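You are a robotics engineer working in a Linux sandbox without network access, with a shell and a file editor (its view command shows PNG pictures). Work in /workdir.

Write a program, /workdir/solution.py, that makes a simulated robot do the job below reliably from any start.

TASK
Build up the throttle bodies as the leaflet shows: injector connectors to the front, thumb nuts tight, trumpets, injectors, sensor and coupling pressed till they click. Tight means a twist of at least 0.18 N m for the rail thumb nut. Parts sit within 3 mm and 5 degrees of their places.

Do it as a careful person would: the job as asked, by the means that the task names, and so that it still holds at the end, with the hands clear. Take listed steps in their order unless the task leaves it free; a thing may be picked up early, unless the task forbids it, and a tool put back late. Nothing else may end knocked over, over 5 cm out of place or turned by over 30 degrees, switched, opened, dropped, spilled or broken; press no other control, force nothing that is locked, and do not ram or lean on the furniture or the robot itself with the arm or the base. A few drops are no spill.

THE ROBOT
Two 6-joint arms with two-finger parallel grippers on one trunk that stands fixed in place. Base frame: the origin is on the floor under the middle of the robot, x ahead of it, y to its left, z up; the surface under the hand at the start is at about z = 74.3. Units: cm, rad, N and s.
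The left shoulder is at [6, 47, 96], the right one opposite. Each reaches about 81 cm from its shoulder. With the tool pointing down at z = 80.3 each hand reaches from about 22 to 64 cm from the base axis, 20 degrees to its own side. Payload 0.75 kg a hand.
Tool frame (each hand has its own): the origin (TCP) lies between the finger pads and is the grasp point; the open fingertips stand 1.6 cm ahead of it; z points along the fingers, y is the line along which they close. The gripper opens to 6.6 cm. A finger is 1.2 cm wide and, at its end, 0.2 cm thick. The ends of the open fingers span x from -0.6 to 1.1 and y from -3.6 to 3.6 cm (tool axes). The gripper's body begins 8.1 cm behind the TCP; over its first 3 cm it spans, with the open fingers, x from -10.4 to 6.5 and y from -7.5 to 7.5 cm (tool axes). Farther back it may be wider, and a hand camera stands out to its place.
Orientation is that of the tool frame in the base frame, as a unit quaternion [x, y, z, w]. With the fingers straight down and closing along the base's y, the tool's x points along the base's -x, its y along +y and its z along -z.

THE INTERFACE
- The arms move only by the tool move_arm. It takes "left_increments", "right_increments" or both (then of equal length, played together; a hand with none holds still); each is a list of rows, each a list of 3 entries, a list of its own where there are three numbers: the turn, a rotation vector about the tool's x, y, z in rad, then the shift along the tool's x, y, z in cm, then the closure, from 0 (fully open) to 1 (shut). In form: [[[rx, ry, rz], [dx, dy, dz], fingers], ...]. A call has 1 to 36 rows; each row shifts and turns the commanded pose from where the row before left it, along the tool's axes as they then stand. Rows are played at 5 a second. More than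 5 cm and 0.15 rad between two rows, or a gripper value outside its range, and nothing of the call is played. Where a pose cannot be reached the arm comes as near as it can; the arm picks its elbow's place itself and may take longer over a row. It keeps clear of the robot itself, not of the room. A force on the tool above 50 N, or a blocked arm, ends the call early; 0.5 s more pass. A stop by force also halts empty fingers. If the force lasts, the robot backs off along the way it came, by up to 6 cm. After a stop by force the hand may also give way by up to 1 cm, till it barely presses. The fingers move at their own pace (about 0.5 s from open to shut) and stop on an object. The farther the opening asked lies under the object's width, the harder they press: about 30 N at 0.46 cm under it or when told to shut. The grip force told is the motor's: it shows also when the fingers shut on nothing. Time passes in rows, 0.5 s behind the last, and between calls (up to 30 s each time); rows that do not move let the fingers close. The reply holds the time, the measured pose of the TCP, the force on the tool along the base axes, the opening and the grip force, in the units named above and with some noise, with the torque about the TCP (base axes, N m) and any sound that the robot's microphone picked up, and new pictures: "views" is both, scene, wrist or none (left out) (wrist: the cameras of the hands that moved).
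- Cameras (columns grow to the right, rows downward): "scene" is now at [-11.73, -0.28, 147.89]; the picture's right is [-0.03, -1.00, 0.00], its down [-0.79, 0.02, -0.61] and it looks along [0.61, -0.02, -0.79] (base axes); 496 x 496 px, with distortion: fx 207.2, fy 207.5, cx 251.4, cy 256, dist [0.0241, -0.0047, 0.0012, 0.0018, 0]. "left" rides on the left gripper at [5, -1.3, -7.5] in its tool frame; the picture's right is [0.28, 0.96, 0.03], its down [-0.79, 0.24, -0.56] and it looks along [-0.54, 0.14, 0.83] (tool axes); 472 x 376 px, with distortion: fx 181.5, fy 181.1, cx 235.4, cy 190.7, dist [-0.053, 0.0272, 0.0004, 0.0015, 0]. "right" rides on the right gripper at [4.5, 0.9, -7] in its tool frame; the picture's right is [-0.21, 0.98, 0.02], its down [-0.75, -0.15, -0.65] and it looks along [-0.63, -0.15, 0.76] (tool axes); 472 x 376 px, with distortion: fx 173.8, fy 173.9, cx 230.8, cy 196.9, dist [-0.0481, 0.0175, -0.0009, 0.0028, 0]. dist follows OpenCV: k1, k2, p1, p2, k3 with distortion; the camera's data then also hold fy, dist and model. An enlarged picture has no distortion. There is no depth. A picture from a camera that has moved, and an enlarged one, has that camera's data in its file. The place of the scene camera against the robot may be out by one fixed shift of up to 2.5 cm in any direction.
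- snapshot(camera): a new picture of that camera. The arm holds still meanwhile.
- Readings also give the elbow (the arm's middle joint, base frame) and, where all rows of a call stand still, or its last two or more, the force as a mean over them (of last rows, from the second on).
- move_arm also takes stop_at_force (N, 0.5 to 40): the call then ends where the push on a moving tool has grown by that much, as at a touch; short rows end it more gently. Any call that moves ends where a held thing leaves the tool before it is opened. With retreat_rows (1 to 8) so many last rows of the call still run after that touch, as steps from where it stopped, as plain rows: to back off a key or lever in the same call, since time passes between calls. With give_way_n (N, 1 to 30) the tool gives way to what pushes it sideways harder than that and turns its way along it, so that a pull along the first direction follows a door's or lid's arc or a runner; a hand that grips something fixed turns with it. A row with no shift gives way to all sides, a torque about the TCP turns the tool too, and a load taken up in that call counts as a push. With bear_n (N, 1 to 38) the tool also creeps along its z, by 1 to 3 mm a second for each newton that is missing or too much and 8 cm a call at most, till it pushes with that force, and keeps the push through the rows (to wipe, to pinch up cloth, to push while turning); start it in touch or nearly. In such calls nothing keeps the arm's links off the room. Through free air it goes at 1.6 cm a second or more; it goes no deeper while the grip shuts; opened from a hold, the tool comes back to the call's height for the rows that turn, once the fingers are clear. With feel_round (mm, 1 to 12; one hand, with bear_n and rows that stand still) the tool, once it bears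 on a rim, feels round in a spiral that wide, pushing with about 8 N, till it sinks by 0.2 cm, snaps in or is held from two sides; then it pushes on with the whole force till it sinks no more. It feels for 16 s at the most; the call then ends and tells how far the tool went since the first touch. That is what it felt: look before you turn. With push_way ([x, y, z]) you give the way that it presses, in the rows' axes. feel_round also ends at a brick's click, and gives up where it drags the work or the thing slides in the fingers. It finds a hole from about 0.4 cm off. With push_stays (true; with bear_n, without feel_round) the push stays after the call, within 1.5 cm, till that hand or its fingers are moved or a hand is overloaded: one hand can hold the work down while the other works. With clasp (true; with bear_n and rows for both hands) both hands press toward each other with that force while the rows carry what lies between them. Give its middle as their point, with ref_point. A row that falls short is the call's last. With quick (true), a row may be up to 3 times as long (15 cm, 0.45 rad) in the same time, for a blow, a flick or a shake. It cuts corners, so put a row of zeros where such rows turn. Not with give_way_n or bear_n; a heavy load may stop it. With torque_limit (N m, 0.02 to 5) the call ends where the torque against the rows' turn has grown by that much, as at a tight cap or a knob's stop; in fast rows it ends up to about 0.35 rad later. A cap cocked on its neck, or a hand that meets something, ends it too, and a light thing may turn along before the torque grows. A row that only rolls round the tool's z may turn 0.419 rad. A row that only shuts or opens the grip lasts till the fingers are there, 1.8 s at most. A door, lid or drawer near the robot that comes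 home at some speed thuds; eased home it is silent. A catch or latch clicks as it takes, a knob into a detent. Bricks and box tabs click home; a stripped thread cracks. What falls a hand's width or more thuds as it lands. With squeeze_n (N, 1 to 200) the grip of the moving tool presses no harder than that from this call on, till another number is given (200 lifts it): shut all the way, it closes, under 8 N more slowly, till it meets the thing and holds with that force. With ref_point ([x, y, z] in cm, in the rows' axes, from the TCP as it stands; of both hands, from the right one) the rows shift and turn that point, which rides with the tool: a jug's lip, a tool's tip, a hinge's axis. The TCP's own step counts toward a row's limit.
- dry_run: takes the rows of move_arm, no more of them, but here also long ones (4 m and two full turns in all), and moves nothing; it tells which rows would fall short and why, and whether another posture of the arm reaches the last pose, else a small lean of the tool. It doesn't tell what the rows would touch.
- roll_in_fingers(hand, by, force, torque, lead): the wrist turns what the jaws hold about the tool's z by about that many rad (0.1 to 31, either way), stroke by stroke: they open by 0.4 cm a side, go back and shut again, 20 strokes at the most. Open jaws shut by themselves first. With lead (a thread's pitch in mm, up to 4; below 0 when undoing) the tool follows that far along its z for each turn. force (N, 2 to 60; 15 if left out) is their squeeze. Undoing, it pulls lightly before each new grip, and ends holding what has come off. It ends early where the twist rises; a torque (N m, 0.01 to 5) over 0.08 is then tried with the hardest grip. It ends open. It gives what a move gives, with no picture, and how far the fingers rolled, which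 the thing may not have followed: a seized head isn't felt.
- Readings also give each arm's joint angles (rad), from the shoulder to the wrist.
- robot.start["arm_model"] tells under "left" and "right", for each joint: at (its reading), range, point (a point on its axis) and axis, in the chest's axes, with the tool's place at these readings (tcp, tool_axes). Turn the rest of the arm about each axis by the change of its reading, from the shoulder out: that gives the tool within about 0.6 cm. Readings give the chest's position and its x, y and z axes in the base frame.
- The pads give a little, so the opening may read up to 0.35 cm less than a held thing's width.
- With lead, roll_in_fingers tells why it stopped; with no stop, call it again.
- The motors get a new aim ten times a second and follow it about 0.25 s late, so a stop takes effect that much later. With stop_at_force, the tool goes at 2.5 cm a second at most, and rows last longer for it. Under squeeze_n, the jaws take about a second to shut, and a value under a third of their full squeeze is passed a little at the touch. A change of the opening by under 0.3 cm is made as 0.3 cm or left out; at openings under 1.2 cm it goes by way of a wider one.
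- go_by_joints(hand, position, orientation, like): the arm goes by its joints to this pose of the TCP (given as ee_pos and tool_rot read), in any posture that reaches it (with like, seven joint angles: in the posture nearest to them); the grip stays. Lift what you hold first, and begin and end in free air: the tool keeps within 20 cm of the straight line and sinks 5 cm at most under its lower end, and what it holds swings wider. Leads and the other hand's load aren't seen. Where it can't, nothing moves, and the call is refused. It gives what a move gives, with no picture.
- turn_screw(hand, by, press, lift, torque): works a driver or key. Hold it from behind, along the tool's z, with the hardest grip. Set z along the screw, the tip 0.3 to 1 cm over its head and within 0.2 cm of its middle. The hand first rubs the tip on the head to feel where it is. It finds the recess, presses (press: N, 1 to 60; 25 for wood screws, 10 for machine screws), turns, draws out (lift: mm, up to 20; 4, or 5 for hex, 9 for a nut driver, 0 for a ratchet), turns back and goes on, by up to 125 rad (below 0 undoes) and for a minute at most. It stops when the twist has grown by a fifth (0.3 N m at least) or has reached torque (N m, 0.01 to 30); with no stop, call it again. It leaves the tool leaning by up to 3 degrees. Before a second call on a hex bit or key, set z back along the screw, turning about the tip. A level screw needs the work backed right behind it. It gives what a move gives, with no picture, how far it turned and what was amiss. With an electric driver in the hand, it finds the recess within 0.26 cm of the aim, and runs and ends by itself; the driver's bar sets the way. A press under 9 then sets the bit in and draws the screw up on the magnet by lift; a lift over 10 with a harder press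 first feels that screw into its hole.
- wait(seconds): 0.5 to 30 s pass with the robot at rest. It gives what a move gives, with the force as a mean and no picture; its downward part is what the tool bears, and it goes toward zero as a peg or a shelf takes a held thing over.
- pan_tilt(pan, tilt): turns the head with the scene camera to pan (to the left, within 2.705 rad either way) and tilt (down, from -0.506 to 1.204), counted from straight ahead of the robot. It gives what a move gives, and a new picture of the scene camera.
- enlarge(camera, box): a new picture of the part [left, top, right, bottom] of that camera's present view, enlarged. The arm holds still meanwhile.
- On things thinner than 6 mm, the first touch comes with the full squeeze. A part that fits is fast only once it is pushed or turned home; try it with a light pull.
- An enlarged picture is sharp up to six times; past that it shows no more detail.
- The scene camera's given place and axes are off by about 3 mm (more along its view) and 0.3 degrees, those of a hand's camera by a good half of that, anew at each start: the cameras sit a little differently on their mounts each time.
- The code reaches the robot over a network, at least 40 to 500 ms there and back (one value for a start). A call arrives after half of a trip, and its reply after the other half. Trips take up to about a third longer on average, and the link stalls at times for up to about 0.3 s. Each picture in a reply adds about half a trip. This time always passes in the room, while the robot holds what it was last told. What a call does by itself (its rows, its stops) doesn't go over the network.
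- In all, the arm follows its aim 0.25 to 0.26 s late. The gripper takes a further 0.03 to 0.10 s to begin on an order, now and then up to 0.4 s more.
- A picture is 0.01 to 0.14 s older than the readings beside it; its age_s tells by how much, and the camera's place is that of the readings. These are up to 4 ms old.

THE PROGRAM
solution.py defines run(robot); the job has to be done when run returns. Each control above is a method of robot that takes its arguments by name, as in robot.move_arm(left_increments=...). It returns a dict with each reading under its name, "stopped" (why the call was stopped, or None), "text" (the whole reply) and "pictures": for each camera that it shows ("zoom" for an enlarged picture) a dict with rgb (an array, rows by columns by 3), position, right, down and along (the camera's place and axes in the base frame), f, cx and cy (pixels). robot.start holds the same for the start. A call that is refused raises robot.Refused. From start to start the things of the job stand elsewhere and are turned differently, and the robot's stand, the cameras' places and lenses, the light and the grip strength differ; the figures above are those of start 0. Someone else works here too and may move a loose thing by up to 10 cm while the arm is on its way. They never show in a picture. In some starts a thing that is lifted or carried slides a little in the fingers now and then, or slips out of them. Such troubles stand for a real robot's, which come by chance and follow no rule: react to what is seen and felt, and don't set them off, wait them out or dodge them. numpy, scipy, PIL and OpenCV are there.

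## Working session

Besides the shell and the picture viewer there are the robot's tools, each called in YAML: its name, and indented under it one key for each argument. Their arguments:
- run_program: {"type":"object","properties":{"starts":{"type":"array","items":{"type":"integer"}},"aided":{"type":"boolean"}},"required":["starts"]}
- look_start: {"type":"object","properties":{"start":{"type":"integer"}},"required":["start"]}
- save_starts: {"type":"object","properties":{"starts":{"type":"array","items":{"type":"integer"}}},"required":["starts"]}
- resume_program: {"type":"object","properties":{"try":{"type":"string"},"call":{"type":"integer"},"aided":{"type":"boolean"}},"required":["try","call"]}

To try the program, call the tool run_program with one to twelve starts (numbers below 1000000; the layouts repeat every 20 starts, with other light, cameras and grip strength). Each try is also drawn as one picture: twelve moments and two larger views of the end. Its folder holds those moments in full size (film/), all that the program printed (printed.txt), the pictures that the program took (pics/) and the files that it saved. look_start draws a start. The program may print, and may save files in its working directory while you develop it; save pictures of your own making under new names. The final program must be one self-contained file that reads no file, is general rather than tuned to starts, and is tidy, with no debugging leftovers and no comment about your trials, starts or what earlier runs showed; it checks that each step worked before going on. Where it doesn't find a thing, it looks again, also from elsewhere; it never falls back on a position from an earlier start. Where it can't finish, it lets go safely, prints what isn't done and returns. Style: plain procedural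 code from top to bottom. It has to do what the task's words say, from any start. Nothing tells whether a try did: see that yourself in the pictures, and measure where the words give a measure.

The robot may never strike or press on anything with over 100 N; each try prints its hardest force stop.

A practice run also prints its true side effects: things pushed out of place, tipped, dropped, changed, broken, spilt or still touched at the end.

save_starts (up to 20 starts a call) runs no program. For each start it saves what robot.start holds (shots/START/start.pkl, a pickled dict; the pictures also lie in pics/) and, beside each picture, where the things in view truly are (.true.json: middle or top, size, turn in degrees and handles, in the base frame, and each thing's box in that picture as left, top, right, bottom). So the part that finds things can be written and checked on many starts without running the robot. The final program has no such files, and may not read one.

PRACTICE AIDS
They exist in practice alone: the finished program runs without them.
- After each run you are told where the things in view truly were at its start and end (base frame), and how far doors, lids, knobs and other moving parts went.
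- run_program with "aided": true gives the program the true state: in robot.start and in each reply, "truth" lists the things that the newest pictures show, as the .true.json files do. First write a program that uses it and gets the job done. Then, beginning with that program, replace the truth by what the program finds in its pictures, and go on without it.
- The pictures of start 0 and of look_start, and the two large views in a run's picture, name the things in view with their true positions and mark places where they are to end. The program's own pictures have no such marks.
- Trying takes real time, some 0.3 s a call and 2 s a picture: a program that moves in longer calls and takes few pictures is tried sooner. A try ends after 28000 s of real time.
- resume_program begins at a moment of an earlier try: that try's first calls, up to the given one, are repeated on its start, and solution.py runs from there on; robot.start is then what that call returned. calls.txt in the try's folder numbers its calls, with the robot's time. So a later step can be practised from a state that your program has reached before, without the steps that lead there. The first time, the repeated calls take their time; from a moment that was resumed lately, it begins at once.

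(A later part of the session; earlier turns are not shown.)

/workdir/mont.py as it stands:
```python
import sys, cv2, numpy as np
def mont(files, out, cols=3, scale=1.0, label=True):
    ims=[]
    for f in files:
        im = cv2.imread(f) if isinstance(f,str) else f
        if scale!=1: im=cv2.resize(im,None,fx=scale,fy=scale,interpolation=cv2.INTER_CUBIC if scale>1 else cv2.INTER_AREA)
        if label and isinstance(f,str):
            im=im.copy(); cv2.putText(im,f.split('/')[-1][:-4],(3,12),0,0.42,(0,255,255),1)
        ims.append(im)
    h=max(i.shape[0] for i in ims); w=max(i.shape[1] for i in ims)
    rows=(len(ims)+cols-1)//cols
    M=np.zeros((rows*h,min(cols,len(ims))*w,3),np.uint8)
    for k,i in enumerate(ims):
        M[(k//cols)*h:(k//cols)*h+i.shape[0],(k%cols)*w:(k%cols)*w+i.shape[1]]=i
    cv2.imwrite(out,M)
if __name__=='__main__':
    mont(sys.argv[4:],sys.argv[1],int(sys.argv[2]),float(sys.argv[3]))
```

```bash
cd /workdir && ls && wc -l src/*.py dv.py && cat build.sh && cat src/a_*.py src/b_*.py
```

```text
__pycache__
ba.py
build.sh
dev.py
dev2.py
dv.py
exp_insert.py
kin.py
lib.py
models.py
mont.py
old
pics
ref.py
runs
shots
solution.py
src
start0
t2.py
t20.py
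t22.py
t23.py
t24.py
t25.py
t26.py
tmp
vis.py
   74 src/a_geometry.py
  150 src/b_shapes.py
  169 src/c_vision.py
  219 src/d_arms.py
  114 src/e_calibrate.py
  123 src/g_plan.py
   66 src/h_handle.py
   57 dv.py
  972 total
#!/bin/sh
cd /workdir && cat src/*.py > lib.py && python3 -c "import lib"
"""Builds up the throttle body bank as its leaflet shows. Units: cm, rad, N; poses are 4 x 4 matrices.

The head camera finds the things, both arms are calibrated on the bank, and the hand cameras guide every grasp and
every fit by matching the shapes below to the pictures. World frame: the base frame as the head camera has it.
"""
from itertools import product
from types import SimpleNamespace as Record

import cv2
import numpy as np
from scipy.spatial import ConvexHull, cKDTree
from scipy.spatial.transform import Rotation

HANDS = ('left', 'right')
DEG = np.pi / 180
UP = np.array([0, 0, 1.0])
norm = np.linalg.norm
job = Record()


class Trouble(Exception):
    """A step did not come off."""


# ---------------------------------------------------------------- poses

def shift(x=0.0, y=0.0, z=0.0):
    pose = np.eye(4)
    pose[:3, 3] = x, y, z
    return pose


def turn(x=0.0, y=0.0, z=0.0):
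    pose = np.eye(4)
    pose[:3, :3] = cv2.Rodrigues(np.array([x, y, z], float))[0]
    return pose


def frame(axes, origin):
    pose = shift(*origin)
    pose[:3, :3] = axes
    return pose


def inverse(pose):
    return frame(pose[:3, :3].T, -pose[:3, :3].T @ pose[:3, 3])


def apply(pose, points):
    return np.asarray(points, float) @ pose[:3, :3].T + pose[:3, 3]


def nudge(step, pivot):
    """The motion that turns by step[3:] about the pivot and shifts by step[:3]."""
    return shift(*(pivot + step[:3])) @ turn(*step[3:]) @ shift(*-pivot)


def step_of(motion, pivot=np.zeros(3)):
    """The inverse of nudge."""
    return np.r_[apply(motion, pivot) - pivot, Rotation.from_matrix(motion[:3, :3]).as_rotvec()]


def unit(vector):
    return vector / (norm(vector, axis=-1, keepdims=True) + 1e-12)


def bearing(vector):
    return np.arctan2(vector[1], vector[0])


def wrapped(angle):
    return (angle + np.pi) % (2 * np.pi) - np.pi


# ---------------------------------------------------------------- shapes
# A lathe is (x, y, profile); a profile point is (radius, height, colour of the stretch that ends there), and a
# capital colour marks a smooth point. A block is (eight corners, colour). Colours: k black, s silver, w white,
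# r red, o orange, y yellow, g green, b blue.

def box(xs, ys, zs, colour):
    return np.array(list(product(xs, ys, zs)), float), colour


def make_shape(lathes=(), blocks=(), scale=1.0, mesh=0.25):
    """Samples the edges, the outlines and the skin of a body."""
    cones, edges, outline, skin, colours, hulls = [], [], [], [], [], []
    for x, y, profile in lathes:
        for k, (r1, z1, colour) in enumerate(profile):
            if r1 > 0 and colour.islower():
                edges += [(x + r1 * c, y + r1 * s, z1, -s, c, 0) for c, s in circle(r1, mesh / 3)]
            if k > 0:
                r0, z0 = profile[k - 1][:2]
                cones.append((x, y, r0, z0, r1, z1 + 1e-3 * (z0 == z1)))
                length = np.hypot(r1 - r0, z1 - z0)
                if z1 > z0:
                    outline += [(x, y, r0 + u * (r1 - r0), z0 + u * (z1 - z0), r1 - r0, z1 - z0)
                                for u in fractions(length, mesh / 3)]
                for u in fractions(length, mesh):
                    r = r0 + u * (r1 - r0)
                    skin += [(x + r * c, y + r * s, z0 + u * (z1 - z0)) for c, s in circle(r, mesh)]
                colours += [colour.lower()] * (len(skin) - len(colours))
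    for corners, colour in blocks:
        hulls.append(np.unique(ConvexHull(corners * scale).equations.round(5), axis=0))
        for axis in range(3):
            ends = np.moveaxis(corners.reshape(2, 2, 2, 3), axis, 0).reshape(2, 4, 3)
            for a, b in zip(*ends) if colour.islower() else ():
                edges += [(*(a + u * (b - a)), *(b - a)) for u in fractions(norm(b - a), mesh / 3)]
            for a, b, c, d in ends:
                for u in fractions(max(norm(b - a), norm(d - c)), mesh):
                    p, q = a + u * (b - a), c + u * (d - c)
                    skin += [p + v * (q - p) for v in fractions(norm(q - p), mesh)]
        colours += [colour] * (len(skin) - len(colours))
    edges, skin = np.array(edges) * scale, np.array(skin) * scale
    cloud = np.vstack([skin, edges[::3, :3]])
    centre = (cloud.min(0) + cloud.max(0)) / 2
    return Record(cones=np.reshape(cones, (-1, 6)) * scale, outline=np.reshape(outline, (-1, 6)) * scale, hulls=hulls,
                  edges=edges, skin=skin, colours=np.array(colours), cloud=cloud, centre=centre,
                  radius=norm(cloud - centre, axis=1).max(), mesh=mesh)


def fractions(length, mesh):
    count = max(1, round(length / mesh))
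    return (np.arange(count) + 0.5) / count


def circle(radius, mesh):
    angles = 2 * np.pi * fractions(2 * np.pi * radius, mesh)
    return np.c_[np.cos(angles), np.sin(angles)]


def trumpet(height, colour):
    smooth = colour.upper()
    return [(0, 0, [(2.05, 0, colour), (2.3, 0, colour), (2.3, height - 1.2, smooth), (2.42, height - 0.6, smooth),
                    (2.6, height - 0.2, smooth), (2.8, height - 0.2, colour), (2.8, height - 0.1, smooth),
                    (2.6, height, colour), (1.7, height - 1.0, smooth), (1.7, 1.0, colour), (2.05, 1.0, smooth),
                    (2.05, 0, smooth)])]


BODY_X, BODY_Y, RAIL_Y, STUD_X, SENSOR_XY = (7.5, 0, -7.5), 2.2, -3.4, (11.5, -11.5), (-13.0, 3.0)
BODY = [(2.68, 1.0, 's'), (2.68, 1.32, 's'), (2.5, 1.5, 'S'), (2.5, 6.42, 's'), (2.4, 6.52, 'S'), (1.98, 6.52, 'S'),
        (1.98, 8.07, 's'), (1.86, 8.2, 'S'), (1.62, 8.2, 's'), (1.62, 5.0, 'S'), (0, 5.0, 's')]
SOCKET = [(1.21, 1.0, 's'), (1.21, 3.8, 's'), (0.36, 3.8, 's'), (0.36, 2.5, 'S'), (0, 2.5, 's')]
POST = [(0.7, 1.0, 's'), (0.7, 7.0, 's'), (0.23, 7.0, 'S'), (0.23, 10.4, 's'), (0, 10.4, 's')]
PLANS = {
    'bank': ([(x, BODY_Y, BODY) for x in BODY_X] + [(x, RAIL_Y, SOCKET) for x in BODY_X] + [(*SENSOR_XY, SOCKET)]
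             + [(x, RAIL_Y, POST) for x in STUD_X],
             [box((-15, 15), (-5.96, 5.96), (0, 1.0), 'k'), box((10.8, 11.3), (0.2, 4.2), (2.9, 6.9), 'S')]
             + [box((x - 0.94, x + 0.94), (-2.48, 0), (1.0, 3.2), 's') for x in BODY_X]
             + [box((x - 1.4, x + 1.4), (1.34, 3.06), (2.5, 3.3), 's') for x in (-3.75, 3.75)]),
    'rack': ([], [box((-9.6, 9.6), (-1.8, 1.8), (0.35, 1.8), 'w'), box((-11, 11), (-1.7, 1.7), (0, 0.3), 'k')]),
    'sensor': ([(0, 0, [(0, 0, 's'), (0.33, 0, 's'), (0.33, 1.2, 'S'), (1.1, 1.2, 'k'), (1.1, 3.2, 'k'),
                        (0.9, 3.4, 'k'), (0.6, 3.4, 'k'), (0.6, 4.1, 'y'), (0.5, 4.2, 'y'), (0, 4.2, 'y')])], []),
    'injector': ([(0, 0, [(0, 0, 's'), (0.33, 0, 's'), (0.33, 1.2, 'S'), (0.8, 1.2, 's'), (0.8, 2.4, 's'),
                          (0.8, 4.1, 'g'), (0.7, 4.2, 'g'), (0.45, 4.2, 'g'), (0.45, 4.75, 's'), (0.45, 4.97, 'o'),
                          (0.45, 5.24, 's'), (0.3, 5.4, 's'), (0, 5.4, 's')])],
                 [box((-0.57, 0.57), (-1.9, -0.6), (2.83, 3.75), 'k')]),
    'rail': ([(0, 0, [(0.4, 2.0, 's'), (0.4, 3.1, 's'), (0.29, 3.2, 's'), (0, 3.2, 's')])]
             + [(x, 0, [(0.35, 2.01, 's'), (0, 2.01, 's')]) for x in STUD_X],
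             [box((-12.78, 12.78), (-1, 1), (0, 2.0), 'r')]),
    'nut': ([(0, 0, [(0.33, 0, 'k'), (0.75, 0, 'k'), (0.75, 0.5, 'K'), (1.27, 0.5, 'k'), (1.27, 1.37, 'k'),
                     (1.0, 1.5, 'k'), (0.33, 1.5, 'k'), (0.33, 0, 'K')])], []),
    'coupling': ([(0, 0, [(0, 0, 's'), (0.42, 0, 'k'), (0.9, 0, 's'), (0.9, 0.37, 's'), (0.9, 1.15, 'k'),
                          (0.9, 2.28, 's'), (0.79, 2.4, 's'), (0.54, 2.4, 's'), (0.54, 3.24, 'y'), (0.39, 3.4, 'y'),
                          (0, 3.4, 'y')])], []),
    'ring': ([(0, 0, [(2.05, 0, 'o'), (2.52, 0, 'o'), (2.52, 0.69, 'o'), (2.05, 0.69, 'o'), (2.05, 0, 'O')])], []),
    'short trumpet': (trumpet(4.0, 'b'), []),
    'long trumpet': (trumpet(6.2, 'y'), []),
}


def shape_of(kind):
    key = kind, round(job.scale, 4)
    if key not in job.shapes:
        mesh = 0.4 if kind in ('bank', 'rack') else 0.25 if kind == 'rail' or 'trumpet' in kind else 0.15
        job.shapes[key] = make_shape(*PLANS[kind], job.scale, mesh)
    return job.shapes[key]


def finger_shape(gap):
    """The tapered ends of the fingers, in the tool frame."""
    corners = np.array([(-1.83, 0.49, -3), (-0.16, 0.03, 1.616), (-1.83, 2.27, -3), (-0.16, 0.12, 1.616),
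                        (1.7, 0.49, -3), (0.82, 0.03, 1.616), (1.7, 2.27, -3), (0.82, 0.12, 1.616)])
    key = 'fingers', round(gap, 2)
    if key not in job.shapes:
        job.shapes[key] = make_shape([], [((corners + (0, gap / 2, 0)) * (1, side, 1), 'k') for side in (1, -1)])
    return job.shapes[key]


def hidden(shape, points, eye):
    """Which of the points the shape hides from the eye, all in the shape's frame."""
    ray, length = unit(eye - points), norm(eye - points, axis=1)
    x, y, r0, z0, r1, z1 = shape.cones.T
    px, py, pz = points[:, :1] - x, points[:, 1:2] - y, points[:, 2:] - z0
    slope = (r1 - r0) / (z1 - z0)
    radius, growth = r0 - 0.004 + slope * pz, slope * ray[:, 2:]
    a = ray[:, :1] ** 2 + ray[:, 1:2] ** 2 - growth ** 2 + 1e-12
    b = px * ray[:, :1] + py * ray[:, 1:2] - radius * growth
    disc = b * b - a * (px * px + py * py - radius ** 2)
    covered = np.zeros(len(points), bool)
    for sign in (1, -1):
        far = (sign * np.sqrt(np.maximum(disc, 0)) - b) / a
        along = (pz + far * ray[:, 2:]) / (z1 - z0)
        covered |= ((disc > 0) & (far > 0.06) & (far < length[:, None]) & (along > 0) & (along < 1)).any(1)
    for planes in shape.hulls:
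        rate = ray @ planes[:, :3].T + 1e-12
        far = -(points @ planes[:, :3].T + planes[:, 3] + 0.005) / rate
        enter, leave = np.where(rate < 0, far, -1e9).max(1), np.where(rate > 0, far, 1e9).min(1)
        covered |= (leave > enter) & (leave > 0.03) & (enter < length)
    return covered


def contour(shape, eye, stride):
    """Points and tangents of a shape's edges and of the outline that it shows to the eye."""
    x, y, r, z, dr, dz = shape.outline[::stride].T
    lean = (r + dr / dz * (eye[2] - z)) / np.hypot(eye[0] - x, eye[1] - y)
    parts = [shape.edges[::stride]]
    for side in (1, -1):
        angle = np.arctan2(eye[1] - y, eye[0] - x) + side * np.arccos(np.clip(lean, -1, 1))
        c, s = np.cos(angle), np.sin(angle)
        parts.append(np.c_[x + r * c, y + r * s, z, dr * c, dr * s, dz][abs(lean) < 1])
    parts = np.vstack(parts)
    return parts[:, :3], unit(parts[:, 3:])
```

```bash
cd /workdir && cat src/c_*.py src/d_*.py
```

```text
# ---------------------------------------------------------------- pictures

def given_pose(picture):
    """A camera's pose as the robot reports it."""
    axes = Rotation.from_matrix(np.c_[picture['right'], picture['down'], picture['along']])
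    return frame(axes.as_matrix(), picture['position'])


def camera_pose(camera, given, errors):
    """Where a camera truly is, by the calibrated errors."""
    if camera == 'scene':
        return given @ turn(*errors)
    mount = job.arms[camera].mount
    joints = inverse_kinematics(camera, given @ inverse(mount))
    return true_pose(camera, joints, errors) @ nudge(errors[16:], mount[:3, 3]) @ mount


def zoom(camera, point=None, radius=None, window=None):
    """An enlarged picture of the ball round a point, or of a window of the camera's view."""
    lens = job.lenses[camera]
    if window is None:
        given = given_pose(lens) if camera == 'scene' else read_pose(camera) @ job.arms[camera].mount
        ray = apply(inverse(camera_pose(camera, given, job.errors[camera])), point)
        depth, size = max(ray[2], 1.0), np.array(lens['rgb'].shape[1::-1])
        half = size / 2 * np.clip(2 * lens['f'] * radius * norm(ray) / depth ** 2 / size[1], 1 / 6, 1)
        flat = ray[:2] / depth
        middle = (lens['cx'], lens['cy']) + lens['f'] * flat * (1 + lens.get('dist', [0])[0] * min(flat @ flat, 1))
        middle = np.clip(middle, half, size - half)
        window = np.r_[middle - half, middle + half]
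    shot = job.robot.enlarge(camera=camera, box=[float(v) for v in window])['pictures']['zoom']
    given = given_pose(shot)
    return Record(camera=camera, rgb=shot['rgb'], f=shot['f'], middle=np.array([shot['cx'], shot['cy']]), given=given,
                  pose=camera_pose(camera, given, job.errors[camera]), maps={}, screens=[])


def project(picture, points):
    rays = apply(inverse(picture.pose), points)
    return picture.middle + picture.f * rays[..., :2] / np.maximum(rays[..., 2:], 1e-3)


def sight(picture, pixels):
    """The world directions of pixels."""
    flat = (np.asarray(pixels) - picture.middle) / picture.f
    return unit(flat @ picture.pose[:3, :2].T + picture.pose[:3, 2])


def at_height(picture, pixels, height):
    rays, eye = sight(picture, pixels), picture.pose[:3, 3]
    return eye + rays * (height - eye[2]) / np.minimum(rays[..., 2:], -1e-3)


def gradients(picture):
    if 'gradients' not in picture.maps:
        image = np.log(cv2.GaussianBlur(picture.rgb.astype(np.float32), (0, 0), 1.0) + 30)
        picture.maps['gradients'] = [cv2.Sobel(image, cv2.CV_32F, k, 1 - k, scale=1 / 8) for k in (1, 0)]
    return picture.maps['gradients']


def edge_maps(picture):
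    """For eight directions, how well each pixel suits an edge with that normal."""
    if 'edges' not in picture.maps:
        gx, gy = gradients(picture)
        xx, xy, yy = (gx * gx).sum(2), (gx * gy).sum(2), (gy * gy).sum(2)
        across = [np.sqrt(abs(c * c * xx + 2 * c * s * xy + s * s * yy))
                  for c, s in ((float(np.cos(a)), float(np.sin(a))) for a in np.arange(8) * np.pi / 8)]
        maps = []
        for k in range(8):
            strength = np.maximum(across[k] - 1.5 * across[k - 4] - 0.01, 0)
            strength = cv2.GaussianBlur(strength / (strength + 0.05), (0, 0), 2.0)
            maps.append(strength - 0.7 * cv2.blur(strength, (25, 25)))
        picture.maps['edges'] = maps
    return picture.maps['edges']


def in_view(picture, shape, pose, points):
    """Which points of a shape show: in the picture, and behind neither the shape nor one of the picture's screens."""
    world, eye = apply(pose, points), picture.pose[:3, 3]
    pixels = project(picture, world)
    shown = ((pixels > 2) & (pixels < np.array(picture.rgb.shape[1::-1]) - 3)).all(1)
    for body, place in [(shape, pose)] + picture.screens:
        near = shown & (norm(np.cross(unit(world - eye), apply(place, body.centre) - eye), axis=1) < body.radius)
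        if near.any():
            back = inverse(place)
            shown[near] = ~hidden(body, apply(back, world[near]), apply(back, eye))
    return shown


def edge_samples(picture, shape, pose, spacing=4):
    """World points, pixels and pixel normals of the edges that a shape should show."""
    eye = apply(inverse(pose), picture.pose[:3, 3])
    pixel = norm(eye - shape.centre) / picture.f
    points, tangents = contour(shape, eye, max(1, round(3 * spacing * pixel / shape.mesh)))
    shown = in_view(picture, shape, pose, points)
    world = apply(pose, points[shown])
    pixels = project(picture, world)
    run = project(picture, apply(pose, (points + pixel * tangents)[shown])) - pixels
    keep = norm(run, axis=1) > 0.25
    return world[keep], pixels[keep], unit(run[keep, ::-1] * (1, -1))


def nearest_edges(picture, pixels, normals, reach):
    """How far along each normal the likeliest edge lies, and its weight."""
    steps = np.arange(-reach, reach + 0.1, 0.5)
    x, y = ((pixels[:, k, None] + steps * normals[:, k, None]).astype(np.float32) for k in (0, 1))
    gx, gy = (cv2.remap(g, x, y, cv2.INTER_CUBIC) for g in gradients(picture))
    nx, ny = normals.T[:, :, None, None]
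    across, along = norm(gx * nx + gy * ny, axis=2), norm(gx * ny - gy * nx, axis=2)
    left, mid, right = across[:, :-2], across[:, 1:-1], across[:, 2:]
    weight = ((mid >= left) & (mid > right) & (mid > 0.025) & (along[:, 1:-1] < 0.5 * mid)) * mid / (mid + 0.08)
    offset = steps[1:-1] + 0.25 * np.clip((left - right) / np.minimum(left - 2 * mid + right, -1e-9), -1, 1)
    best = np.arange(len(pixels)), (weight * np.exp(-0.5 * (offset / (0.6 * reach)) ** 2)).argmax(1)
    return offset[best], weight[best]


def fit(pictures, shape, pose, spread, axes=np.eye(3), expected=None, reaches=(8, 6, 4, 3, 2, 2)):
    """Fits a pose to the edges in pictures. The spread tells how far it may shift along and turn about the axes.

    Gives the pose, the share of its edges that were found, and the information on a nudge about the shape's centre.
    """
    expected = pose if expected is None else expected
    both = np.kron(np.eye(2), axes)
    prior = both @ np.diag(1 / np.square(spread)) @ both.T
    for reach in reaches:
        pivot = apply(pose, shape.centre)
        rows = []
        for picture in pictures:
            world, pixels, normals = edge_samples(picture, shape, pose)
            if len(world):
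                slopes = [((project(picture, apply(nudge(step, pivot), world)) - pixels) * normals).sum(1) / 1e-4
                          for step in 1e-4 * np.eye(6)]
                rows.append(np.array([*slopes, *nearest_edges(picture, pixels, normals, reach)]))
        if not rows:
            return pose, 0.0, prior
        rows = np.hstack(rows)
        slopes, offsets, step = rows[:6], rows[6], np.zeros(6)
        pull = prior @ step_of(expected @ inverse(pose), pivot)
        for width in (0.5, 0.5, 0.25, 0.25, 0.25):
            weights = 0.3 * rows[7] / (1 + ((offsets - step @ slopes) / (width * reach)) ** 2) ** 2
            information = (slopes * weights) @ slopes.T + prior
            step = np.linalg.solve(information, slopes @ (weights * offsets) + pull)
        pose = nudge(step, pivot) @ pose
    return pose, np.mean((rows[7] > 0) & (abs(offsets - step @ slopes) < reaches[-1] / 2)), information


def best_shift(layers, reach, stride):
    """The pixel shift at which points collect most from their maps; a layer is (map, pixels, weight)."""
    reach = int(reach / stride + 1) * stride
    total = np.zeros((2 * reach // stride + 1,) * 2, np.float32)
    for image, pixels, weight in layers:
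        if len(pixels):
            padded = cv2.copyMakeBorder(image, reach, reach, reach, reach, cv2.BORDER_CONSTANT)
            total += weight * sum(padded[v:v + 2 * reach + 1:stride, u:u + 2 * reach + 1:stride]
                                  for u, v in pixels.round().astype(int))
    return np.array(np.unravel_index(total.argmax(), total.shape))[::-1] * stride - reach, total.max()


def edge_layers(picture, shape, pose, spacing):
    _, pixels, normals = edge_samples(picture, shape, pose, spacing)
    ways = np.round(bearing(normals.T) / (np.pi / 8)) % 8
    return [(image, pixels[ways == k], 1 / (len(pixels) + 5)) for k, image in enumerate(edge_maps(picture))]


def swing(picture, point, pixels):
    """The turn about the camera that moves a point's image by so many pixels."""
    eye = picture.pose[:3, 3]
    axis = np.cross(unit(point - eye), sight(picture, project(picture, point) + pixels))
    return nudge(np.r_[0, 0, 0, axis], eye)


# ---------------------------------------------------------------- arms

SHOULDERS = {'left': np.array([6, 47, 96.0]), 'right': np.array([6, -47, 96.0])}
LINKS = ((2, (0, 0, 0)), (1, (6, 0, 30)), (1, (20, 0, 0)), (0, (10, 0, 0)), (1, (10.5, 0, 0)), (0, (9.5, 0, 0)))
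UPPER_ARM, FOREARM, HAND_LENGTH, STRETCH = np.hypot(6, 30), 30.0, 20.0, 59.3
LOWEST = np.array([-2.0, -0.9, 0.58, -2.6, 0.3, -2.85])
HIGHEST = np.array([2.0, 1.19, 2.6, 2.6, 2.05, 2.85])
STIFFNESS = np.array([180, 150, 250, 80, 110, 20.0])
OPEN, FINGERTIP = 6.6, np.array([0.3, 0, 1.616])


def forward_kinematics(hand, joints):
    """The tool's pose, and each joint's axis and place."""
    pose, axes, places = shift(*SHOULDERS[hand]), [], []
    for (axis, link), angle in zip(LINKS, joints - (0, 0, np.pi / 2, 0, 0, 0)):
        axes.append(pose[:3, axis])
        places.append(pose[:3, 3])
        pose = pose @ turn(*np.eye(3)[axis] * angle) @ shift(*link)
    return pose @ turn(y=np.pi / 2), np.array(axes), np.array(places)


def inverse_kinematics(hand, pose):
    wrist = apply(pose, (0, 0, -HAND_LENGTH)) - SHOULDERS[hand]
    span, waist = min(norm(wrist), UPPER_ARM + FOREARM - 0.01), bearing(wrist)
    rise = np.arctan2(wrist[2], norm(wrist[:2]))
    upper = rise + np.arccos((span ** 2 + UPPER_ARM ** 2 - FOREARM ** 2) / (2 * span * UPPER_ARM))
    fore = rise - np.arccos((span ** 2 + FOREARM ** 2 - UPPER_ARM ** 2) / (2 * span * FOREARM))
    shoulder = np.arctan2(30, 6) - upper
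    rest = turn(y=fore) @ turn(z=-waist) @ pose @ turn(y=-np.pi / 2)
    return np.array([waist, shoulder, np.pi / 2 - fore - shoulder, np.arctan2(rest[1, 0], -rest[2, 0]),
                     np.arccos(np.clip(rest[0, 0], -1, 1)), np.arctan2(rest[0, 1], rest[0, 2])])


def gravity_load(hand, joints):
    """The torque of the arm's own weight on each joint, in N m."""
    tool, axes, places = forward_kinematics(hand, joints)
    centres = np.vstack([(places[:-1] + places[1:]) / 2, apply(tool, (-1.5, 0, -10))])
    weights = np.triu(np.ones((6, 6))) * (0, 0.09, 0.031, 0.04, 0.012, 0.059)
    levers = weights @ centres - weights.sum(1)[:, None] * places
    return levers[:, 0] * axes[:, 1] - levers[:, 1] * axes[:, 0]


def true_pose(hand, joints, errors):
    """Where the tool truly is at these readings: with the joints' offsets and sag, and the misfit of the arm's foot."""
    sag = np.r_[0, errors[6:10], 0] * gravity_load(hand, joints)
    return nudge(errors[10:16], SHOULDERS[hand]) @ forward_kinematics(hand, joints + errors[:6] + sag)[0]


def joints_for(hand, pose):
    """The readings at which the tool truly has this pose."""
    errors = job.errors[hand]
    joints = inverse_kinematics(hand, inverse(nudge(errors[10:16], SHOULDERS[hand])) @ pose) - errors[:6]
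    return joints - np.r_[0, errors[6:10], 0] * gravity_load(hand, joints)


def reachable(hand, pose):
    if not 20 < norm(apply(pose, (0, 0, -HAND_LENGTH)) - SHOULDERS[hand] - job.errors[hand][10:13]) < STRETCH:
        return False
    joints = joints_for(hand, pose)
    return bool((joints > LOWEST).all() and (joints < HIGHEST).all())


def read_pose(hand):
    return frame(Rotation.from_quat(job.reply[hand + '_tool_rot']).as_matrix(), job.reply[hand + '_ee_pos'])


def read_joints(hand):
    """The joint angles that best suit the readings of the tool's pose and of the elbow's place."""
    pose = read_pose(hand)
    joints = inverse_kinematics(hand, pose)
    _, axes, places = forward_kinematics(hand, joints)
    elbow = np.cross(axes, places[2] - places).T * (1, 1, 0, 0, 0, 0)
    slopes = np.vstack([jacobian(hand, joints, np.zeros(3)) * np.c_[[1, 1, 1, 5, 5, 5]], elbow])
    return joints + np.linalg.lstsq(slopes, np.r_[np.zeros(6), job.reply[hand + '_elbow'] - places[2]], rcond=None)[0]


def tool_pose(hand):
    return true_pose(hand, read_joints(hand), job.errors[hand])


def finger_gap(hand):
    return job.reply[hand + '_finger_gap']


def jacobian(hand, joints, point):
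    """How a point of the tool frame shifts and turns with each joint."""
    tool, axes, places = forward_kinematics(hand, joints)
    return np.r_[np.cross(axes, apply(tool, point) - places).T, axes.T]


def command(hand, aims, pace=3.5, **options):
    """Leads the motors' aim through a list of joint angles, by at most so many cm a row."""
    arm = job.arms[hand]
    rows, pose = [], forward_kinematics(hand, arm.aim)[0]
    for aim in aims:
        share, start = 0.0, arm.aim
        while share < 1:
            speed = jacobian(hand, arm.aim, np.zeros(3)) @ (aim - start)
            needed = max(norm(speed[:3]) / pace, norm(speed[3:]) / 0.12, abs(aim - start).max() / 0.15, 1e-6)
            share = min(1.0, share + (1 - share) / np.ceil(needed * (1 - share)) + 1e-9)
            arm.aim = start + share * (aim - start)
            last, pose = pose, forward_kinematics(hand, arm.aim)[0]
            step = step_of(inverse(last) @ pose)
            rows.append([step[3:].tolist(), step[:3].tolist(), arm.closure])
    for first in range(0, len(rows), 36):
        job.reply = job.robot.move_arm(**{hand + '_increments': rows[first:first + 36]}, **options)
        if job.reply['stopped'] or 'out of reach' in job.reply['text']:
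            arm.aim = read_joints(hand)
            raise Trouble(f"the {hand} arm was stopped: {job.reply['stopped'] or 'out of reach'}")


def lag_scale(hand, joints):
    """Sag and friction grow with a joint's load."""
    return 1 + abs(gravity_load(hand, joints))


def follow(hand, path, pace=3.5, **options):
    """Moves through joint readings, aiming ahead of each joint by what it has lately lagged in that direction."""
    arm = job.arms[hand]
    aims, last, run = [], read_joints(hand), np.zeros(6)
    for joints in path:
        change = joints - last
        run = np.where(change * run > 0, run + change, change)
        ways = np.where(abs(run) > 0.002, run > 0, arm.ways)
        lag = arm.lags[ways, range(6)] * lag_scale(hand, joints)
        if (ways != arm.ways)[1:3].any():
            aims.append(last + arm.lags[ways, range(6)] * lag_scale(hand, last))
        aims.append(joints + lag)
        last, arm.ways = joints, ways
    command(hand, aims + aims[-1:], pace, **options)
    lag = (arm.aim - read_joints(hand)) / lag_scale(hand, last)
    arm.lags[ways, range(6)] += (abs(run) > 0.015) * 0.3 * np.clip(lag - arm.lags[ways, range(6)], -0.002, 0.002)


def glide(hand, pose, pace=1.0, **options):
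    """Moves the tool along a straight line."""
    start = tool_pose(hand)
    step = step_of(pose @ inverse(start), start[:3, 3])
    count = int(max(norm(step[:3]) / pace, norm(step[3:]) / 0.1)) + 1
    path = [joints_for(hand, nudge(step * (k + 1) / count, start[:3, 3]) @ start) for k in range(count)]
    follow(hand, np.clip(path, LOWEST - 0.1, HIGHEST + 0.02), **options)


def fine_step(hand, joints, point, error):
    """The joint step that moves a point of the tool by an error while the elbow, which sticks, stays as it is."""
    weights = np.array([1, 1, 1, 2, 2, 2])
    slopes = jacobian(hand, joints, point) * weights[:, None] * (1, 1, 0, 1, 1, 1)
    return np.linalg.lstsq(slopes, error * weights, rcond=None)[0]


def backed_off(hand, pose, offset):
    """The pose at this offset from which fine steps lead to the given one."""
    joints = joints_for(hand, pose)
    return true_pose(hand, joints + fine_step(hand, joints, FINGERTIP, np.r_[offset, 0, 0, 0]), job.errors[hand])


def pose_error(hand, pose, point):
    tool = tool_pose(hand)
    return step_of(pose @ inverse(tool), apply(tool, point))


def creep(hand, pose, point=FINGERTIP, **options):
    """One fine step toward a pose. The shoulder's play is taken up where it turns round; a small rise is left out."""
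    arm, joints, error = job.arms[hand], read_joints(hand), pose_error(hand, pose, point)
    error[2] *= not 0 < error[2] < 0.25
    step, start = fine_step(hand, joints, point, error), arm.aim.copy()
    way = int(step[1] > 0)
    if abs(step[1]) > 0.001 and way != arm.ways[1]:
        start[1] = joints[1] + (0.9 * arm.lags[way, 1] + 0.1 * arm.lags[1 - way, 1]) * lag_scale(hand, joints)[1]
        arm.ways[1] = way
    count = int(norm(error[:3]) / 0.7) + 1
    command(hand, [start + step * min(k / count, 1) for k in range(count + 2)], **options)


def settle(hand, pose, point=FINGERTIP, within=0.05, slack=0.12):
    """Creeps until a point of the tool is within so many cm of its place sideways, and no higher than the slack."""
    for _ in range(8):
        error = pose_error(hand, pose, point)
        if norm(error[:2]) < within and -slack < error[2] < slack + 0.25:
            break
        creep(hand, pose, point)


def set_fingers(hand, gap, **options):
    job.arms[hand].closure = float(np.clip(1 - gap / OPEN, 0, 1))
    command(hand, [job.arms[hand].aim] * 2, **options)


def anchor(hand):
    """In free air: gives the motors a known aim, from which the rows then count."""
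    arm, joints = job.arms[hand], read_joints(hand)
    aim = joints + arm.lags.mean(0) * lag_scale(hand, joints)
    pose = forward_kinematics(hand, aim)[0]
    job.reply = job.robot.go_by_joints(hand=hand, position=pose[:3, 3].tolist(), like=job.reply[hand + '_joint angles'],
                                       orientation=Rotation.from_matrix(pose[:3, :3]).as_quat().tolist())
    arm.aim = aim


def pointing(way, lean=0.0, roll=0.0):
    """The tool's axes with the fingers leaning from straight down toward a bearing."""
    return turn(z=way) @ turn(y=np.pi - lean) @ turn(z=roll)


def rest_pose(hand):
    way = np.sign(SHOULDERS[hand][1]) * 20 * DEG
    return shift(*SHOULDERS[hand]) @ turn(z=way) @ shift(x=33, z=6) @ pointing(0)


def set_up(robot):
    vars(job).clear()
    vars(job).update(robot=robot, reply=robot.start, scale=1.0, shapes={}, lenses={}, arms={}, things=[],
                     errors={'scene': np.zeros(3), 'left': np.zeros(22), 'right': np.zeros(22)})
    for hand in HANDS:
        job.lenses[hand] = robot.start['pictures'].get(hand) or robot.snapshot(camera=hand)['pictures'][hand]
        job.arms[hand] = Record(mount=inverse(read_pose(hand)) @ given_pose(job.lenses[hand]), aim=read_joints(hand),
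                                closure=0.0, ways=np.ones(6, int), load=None, grasp=None,
                                lags=np.array([[-2, -5.2, -3.4, -2, -1, -2], [2, -0.5, 0, 2, 1, 2]]) / 1000)
```

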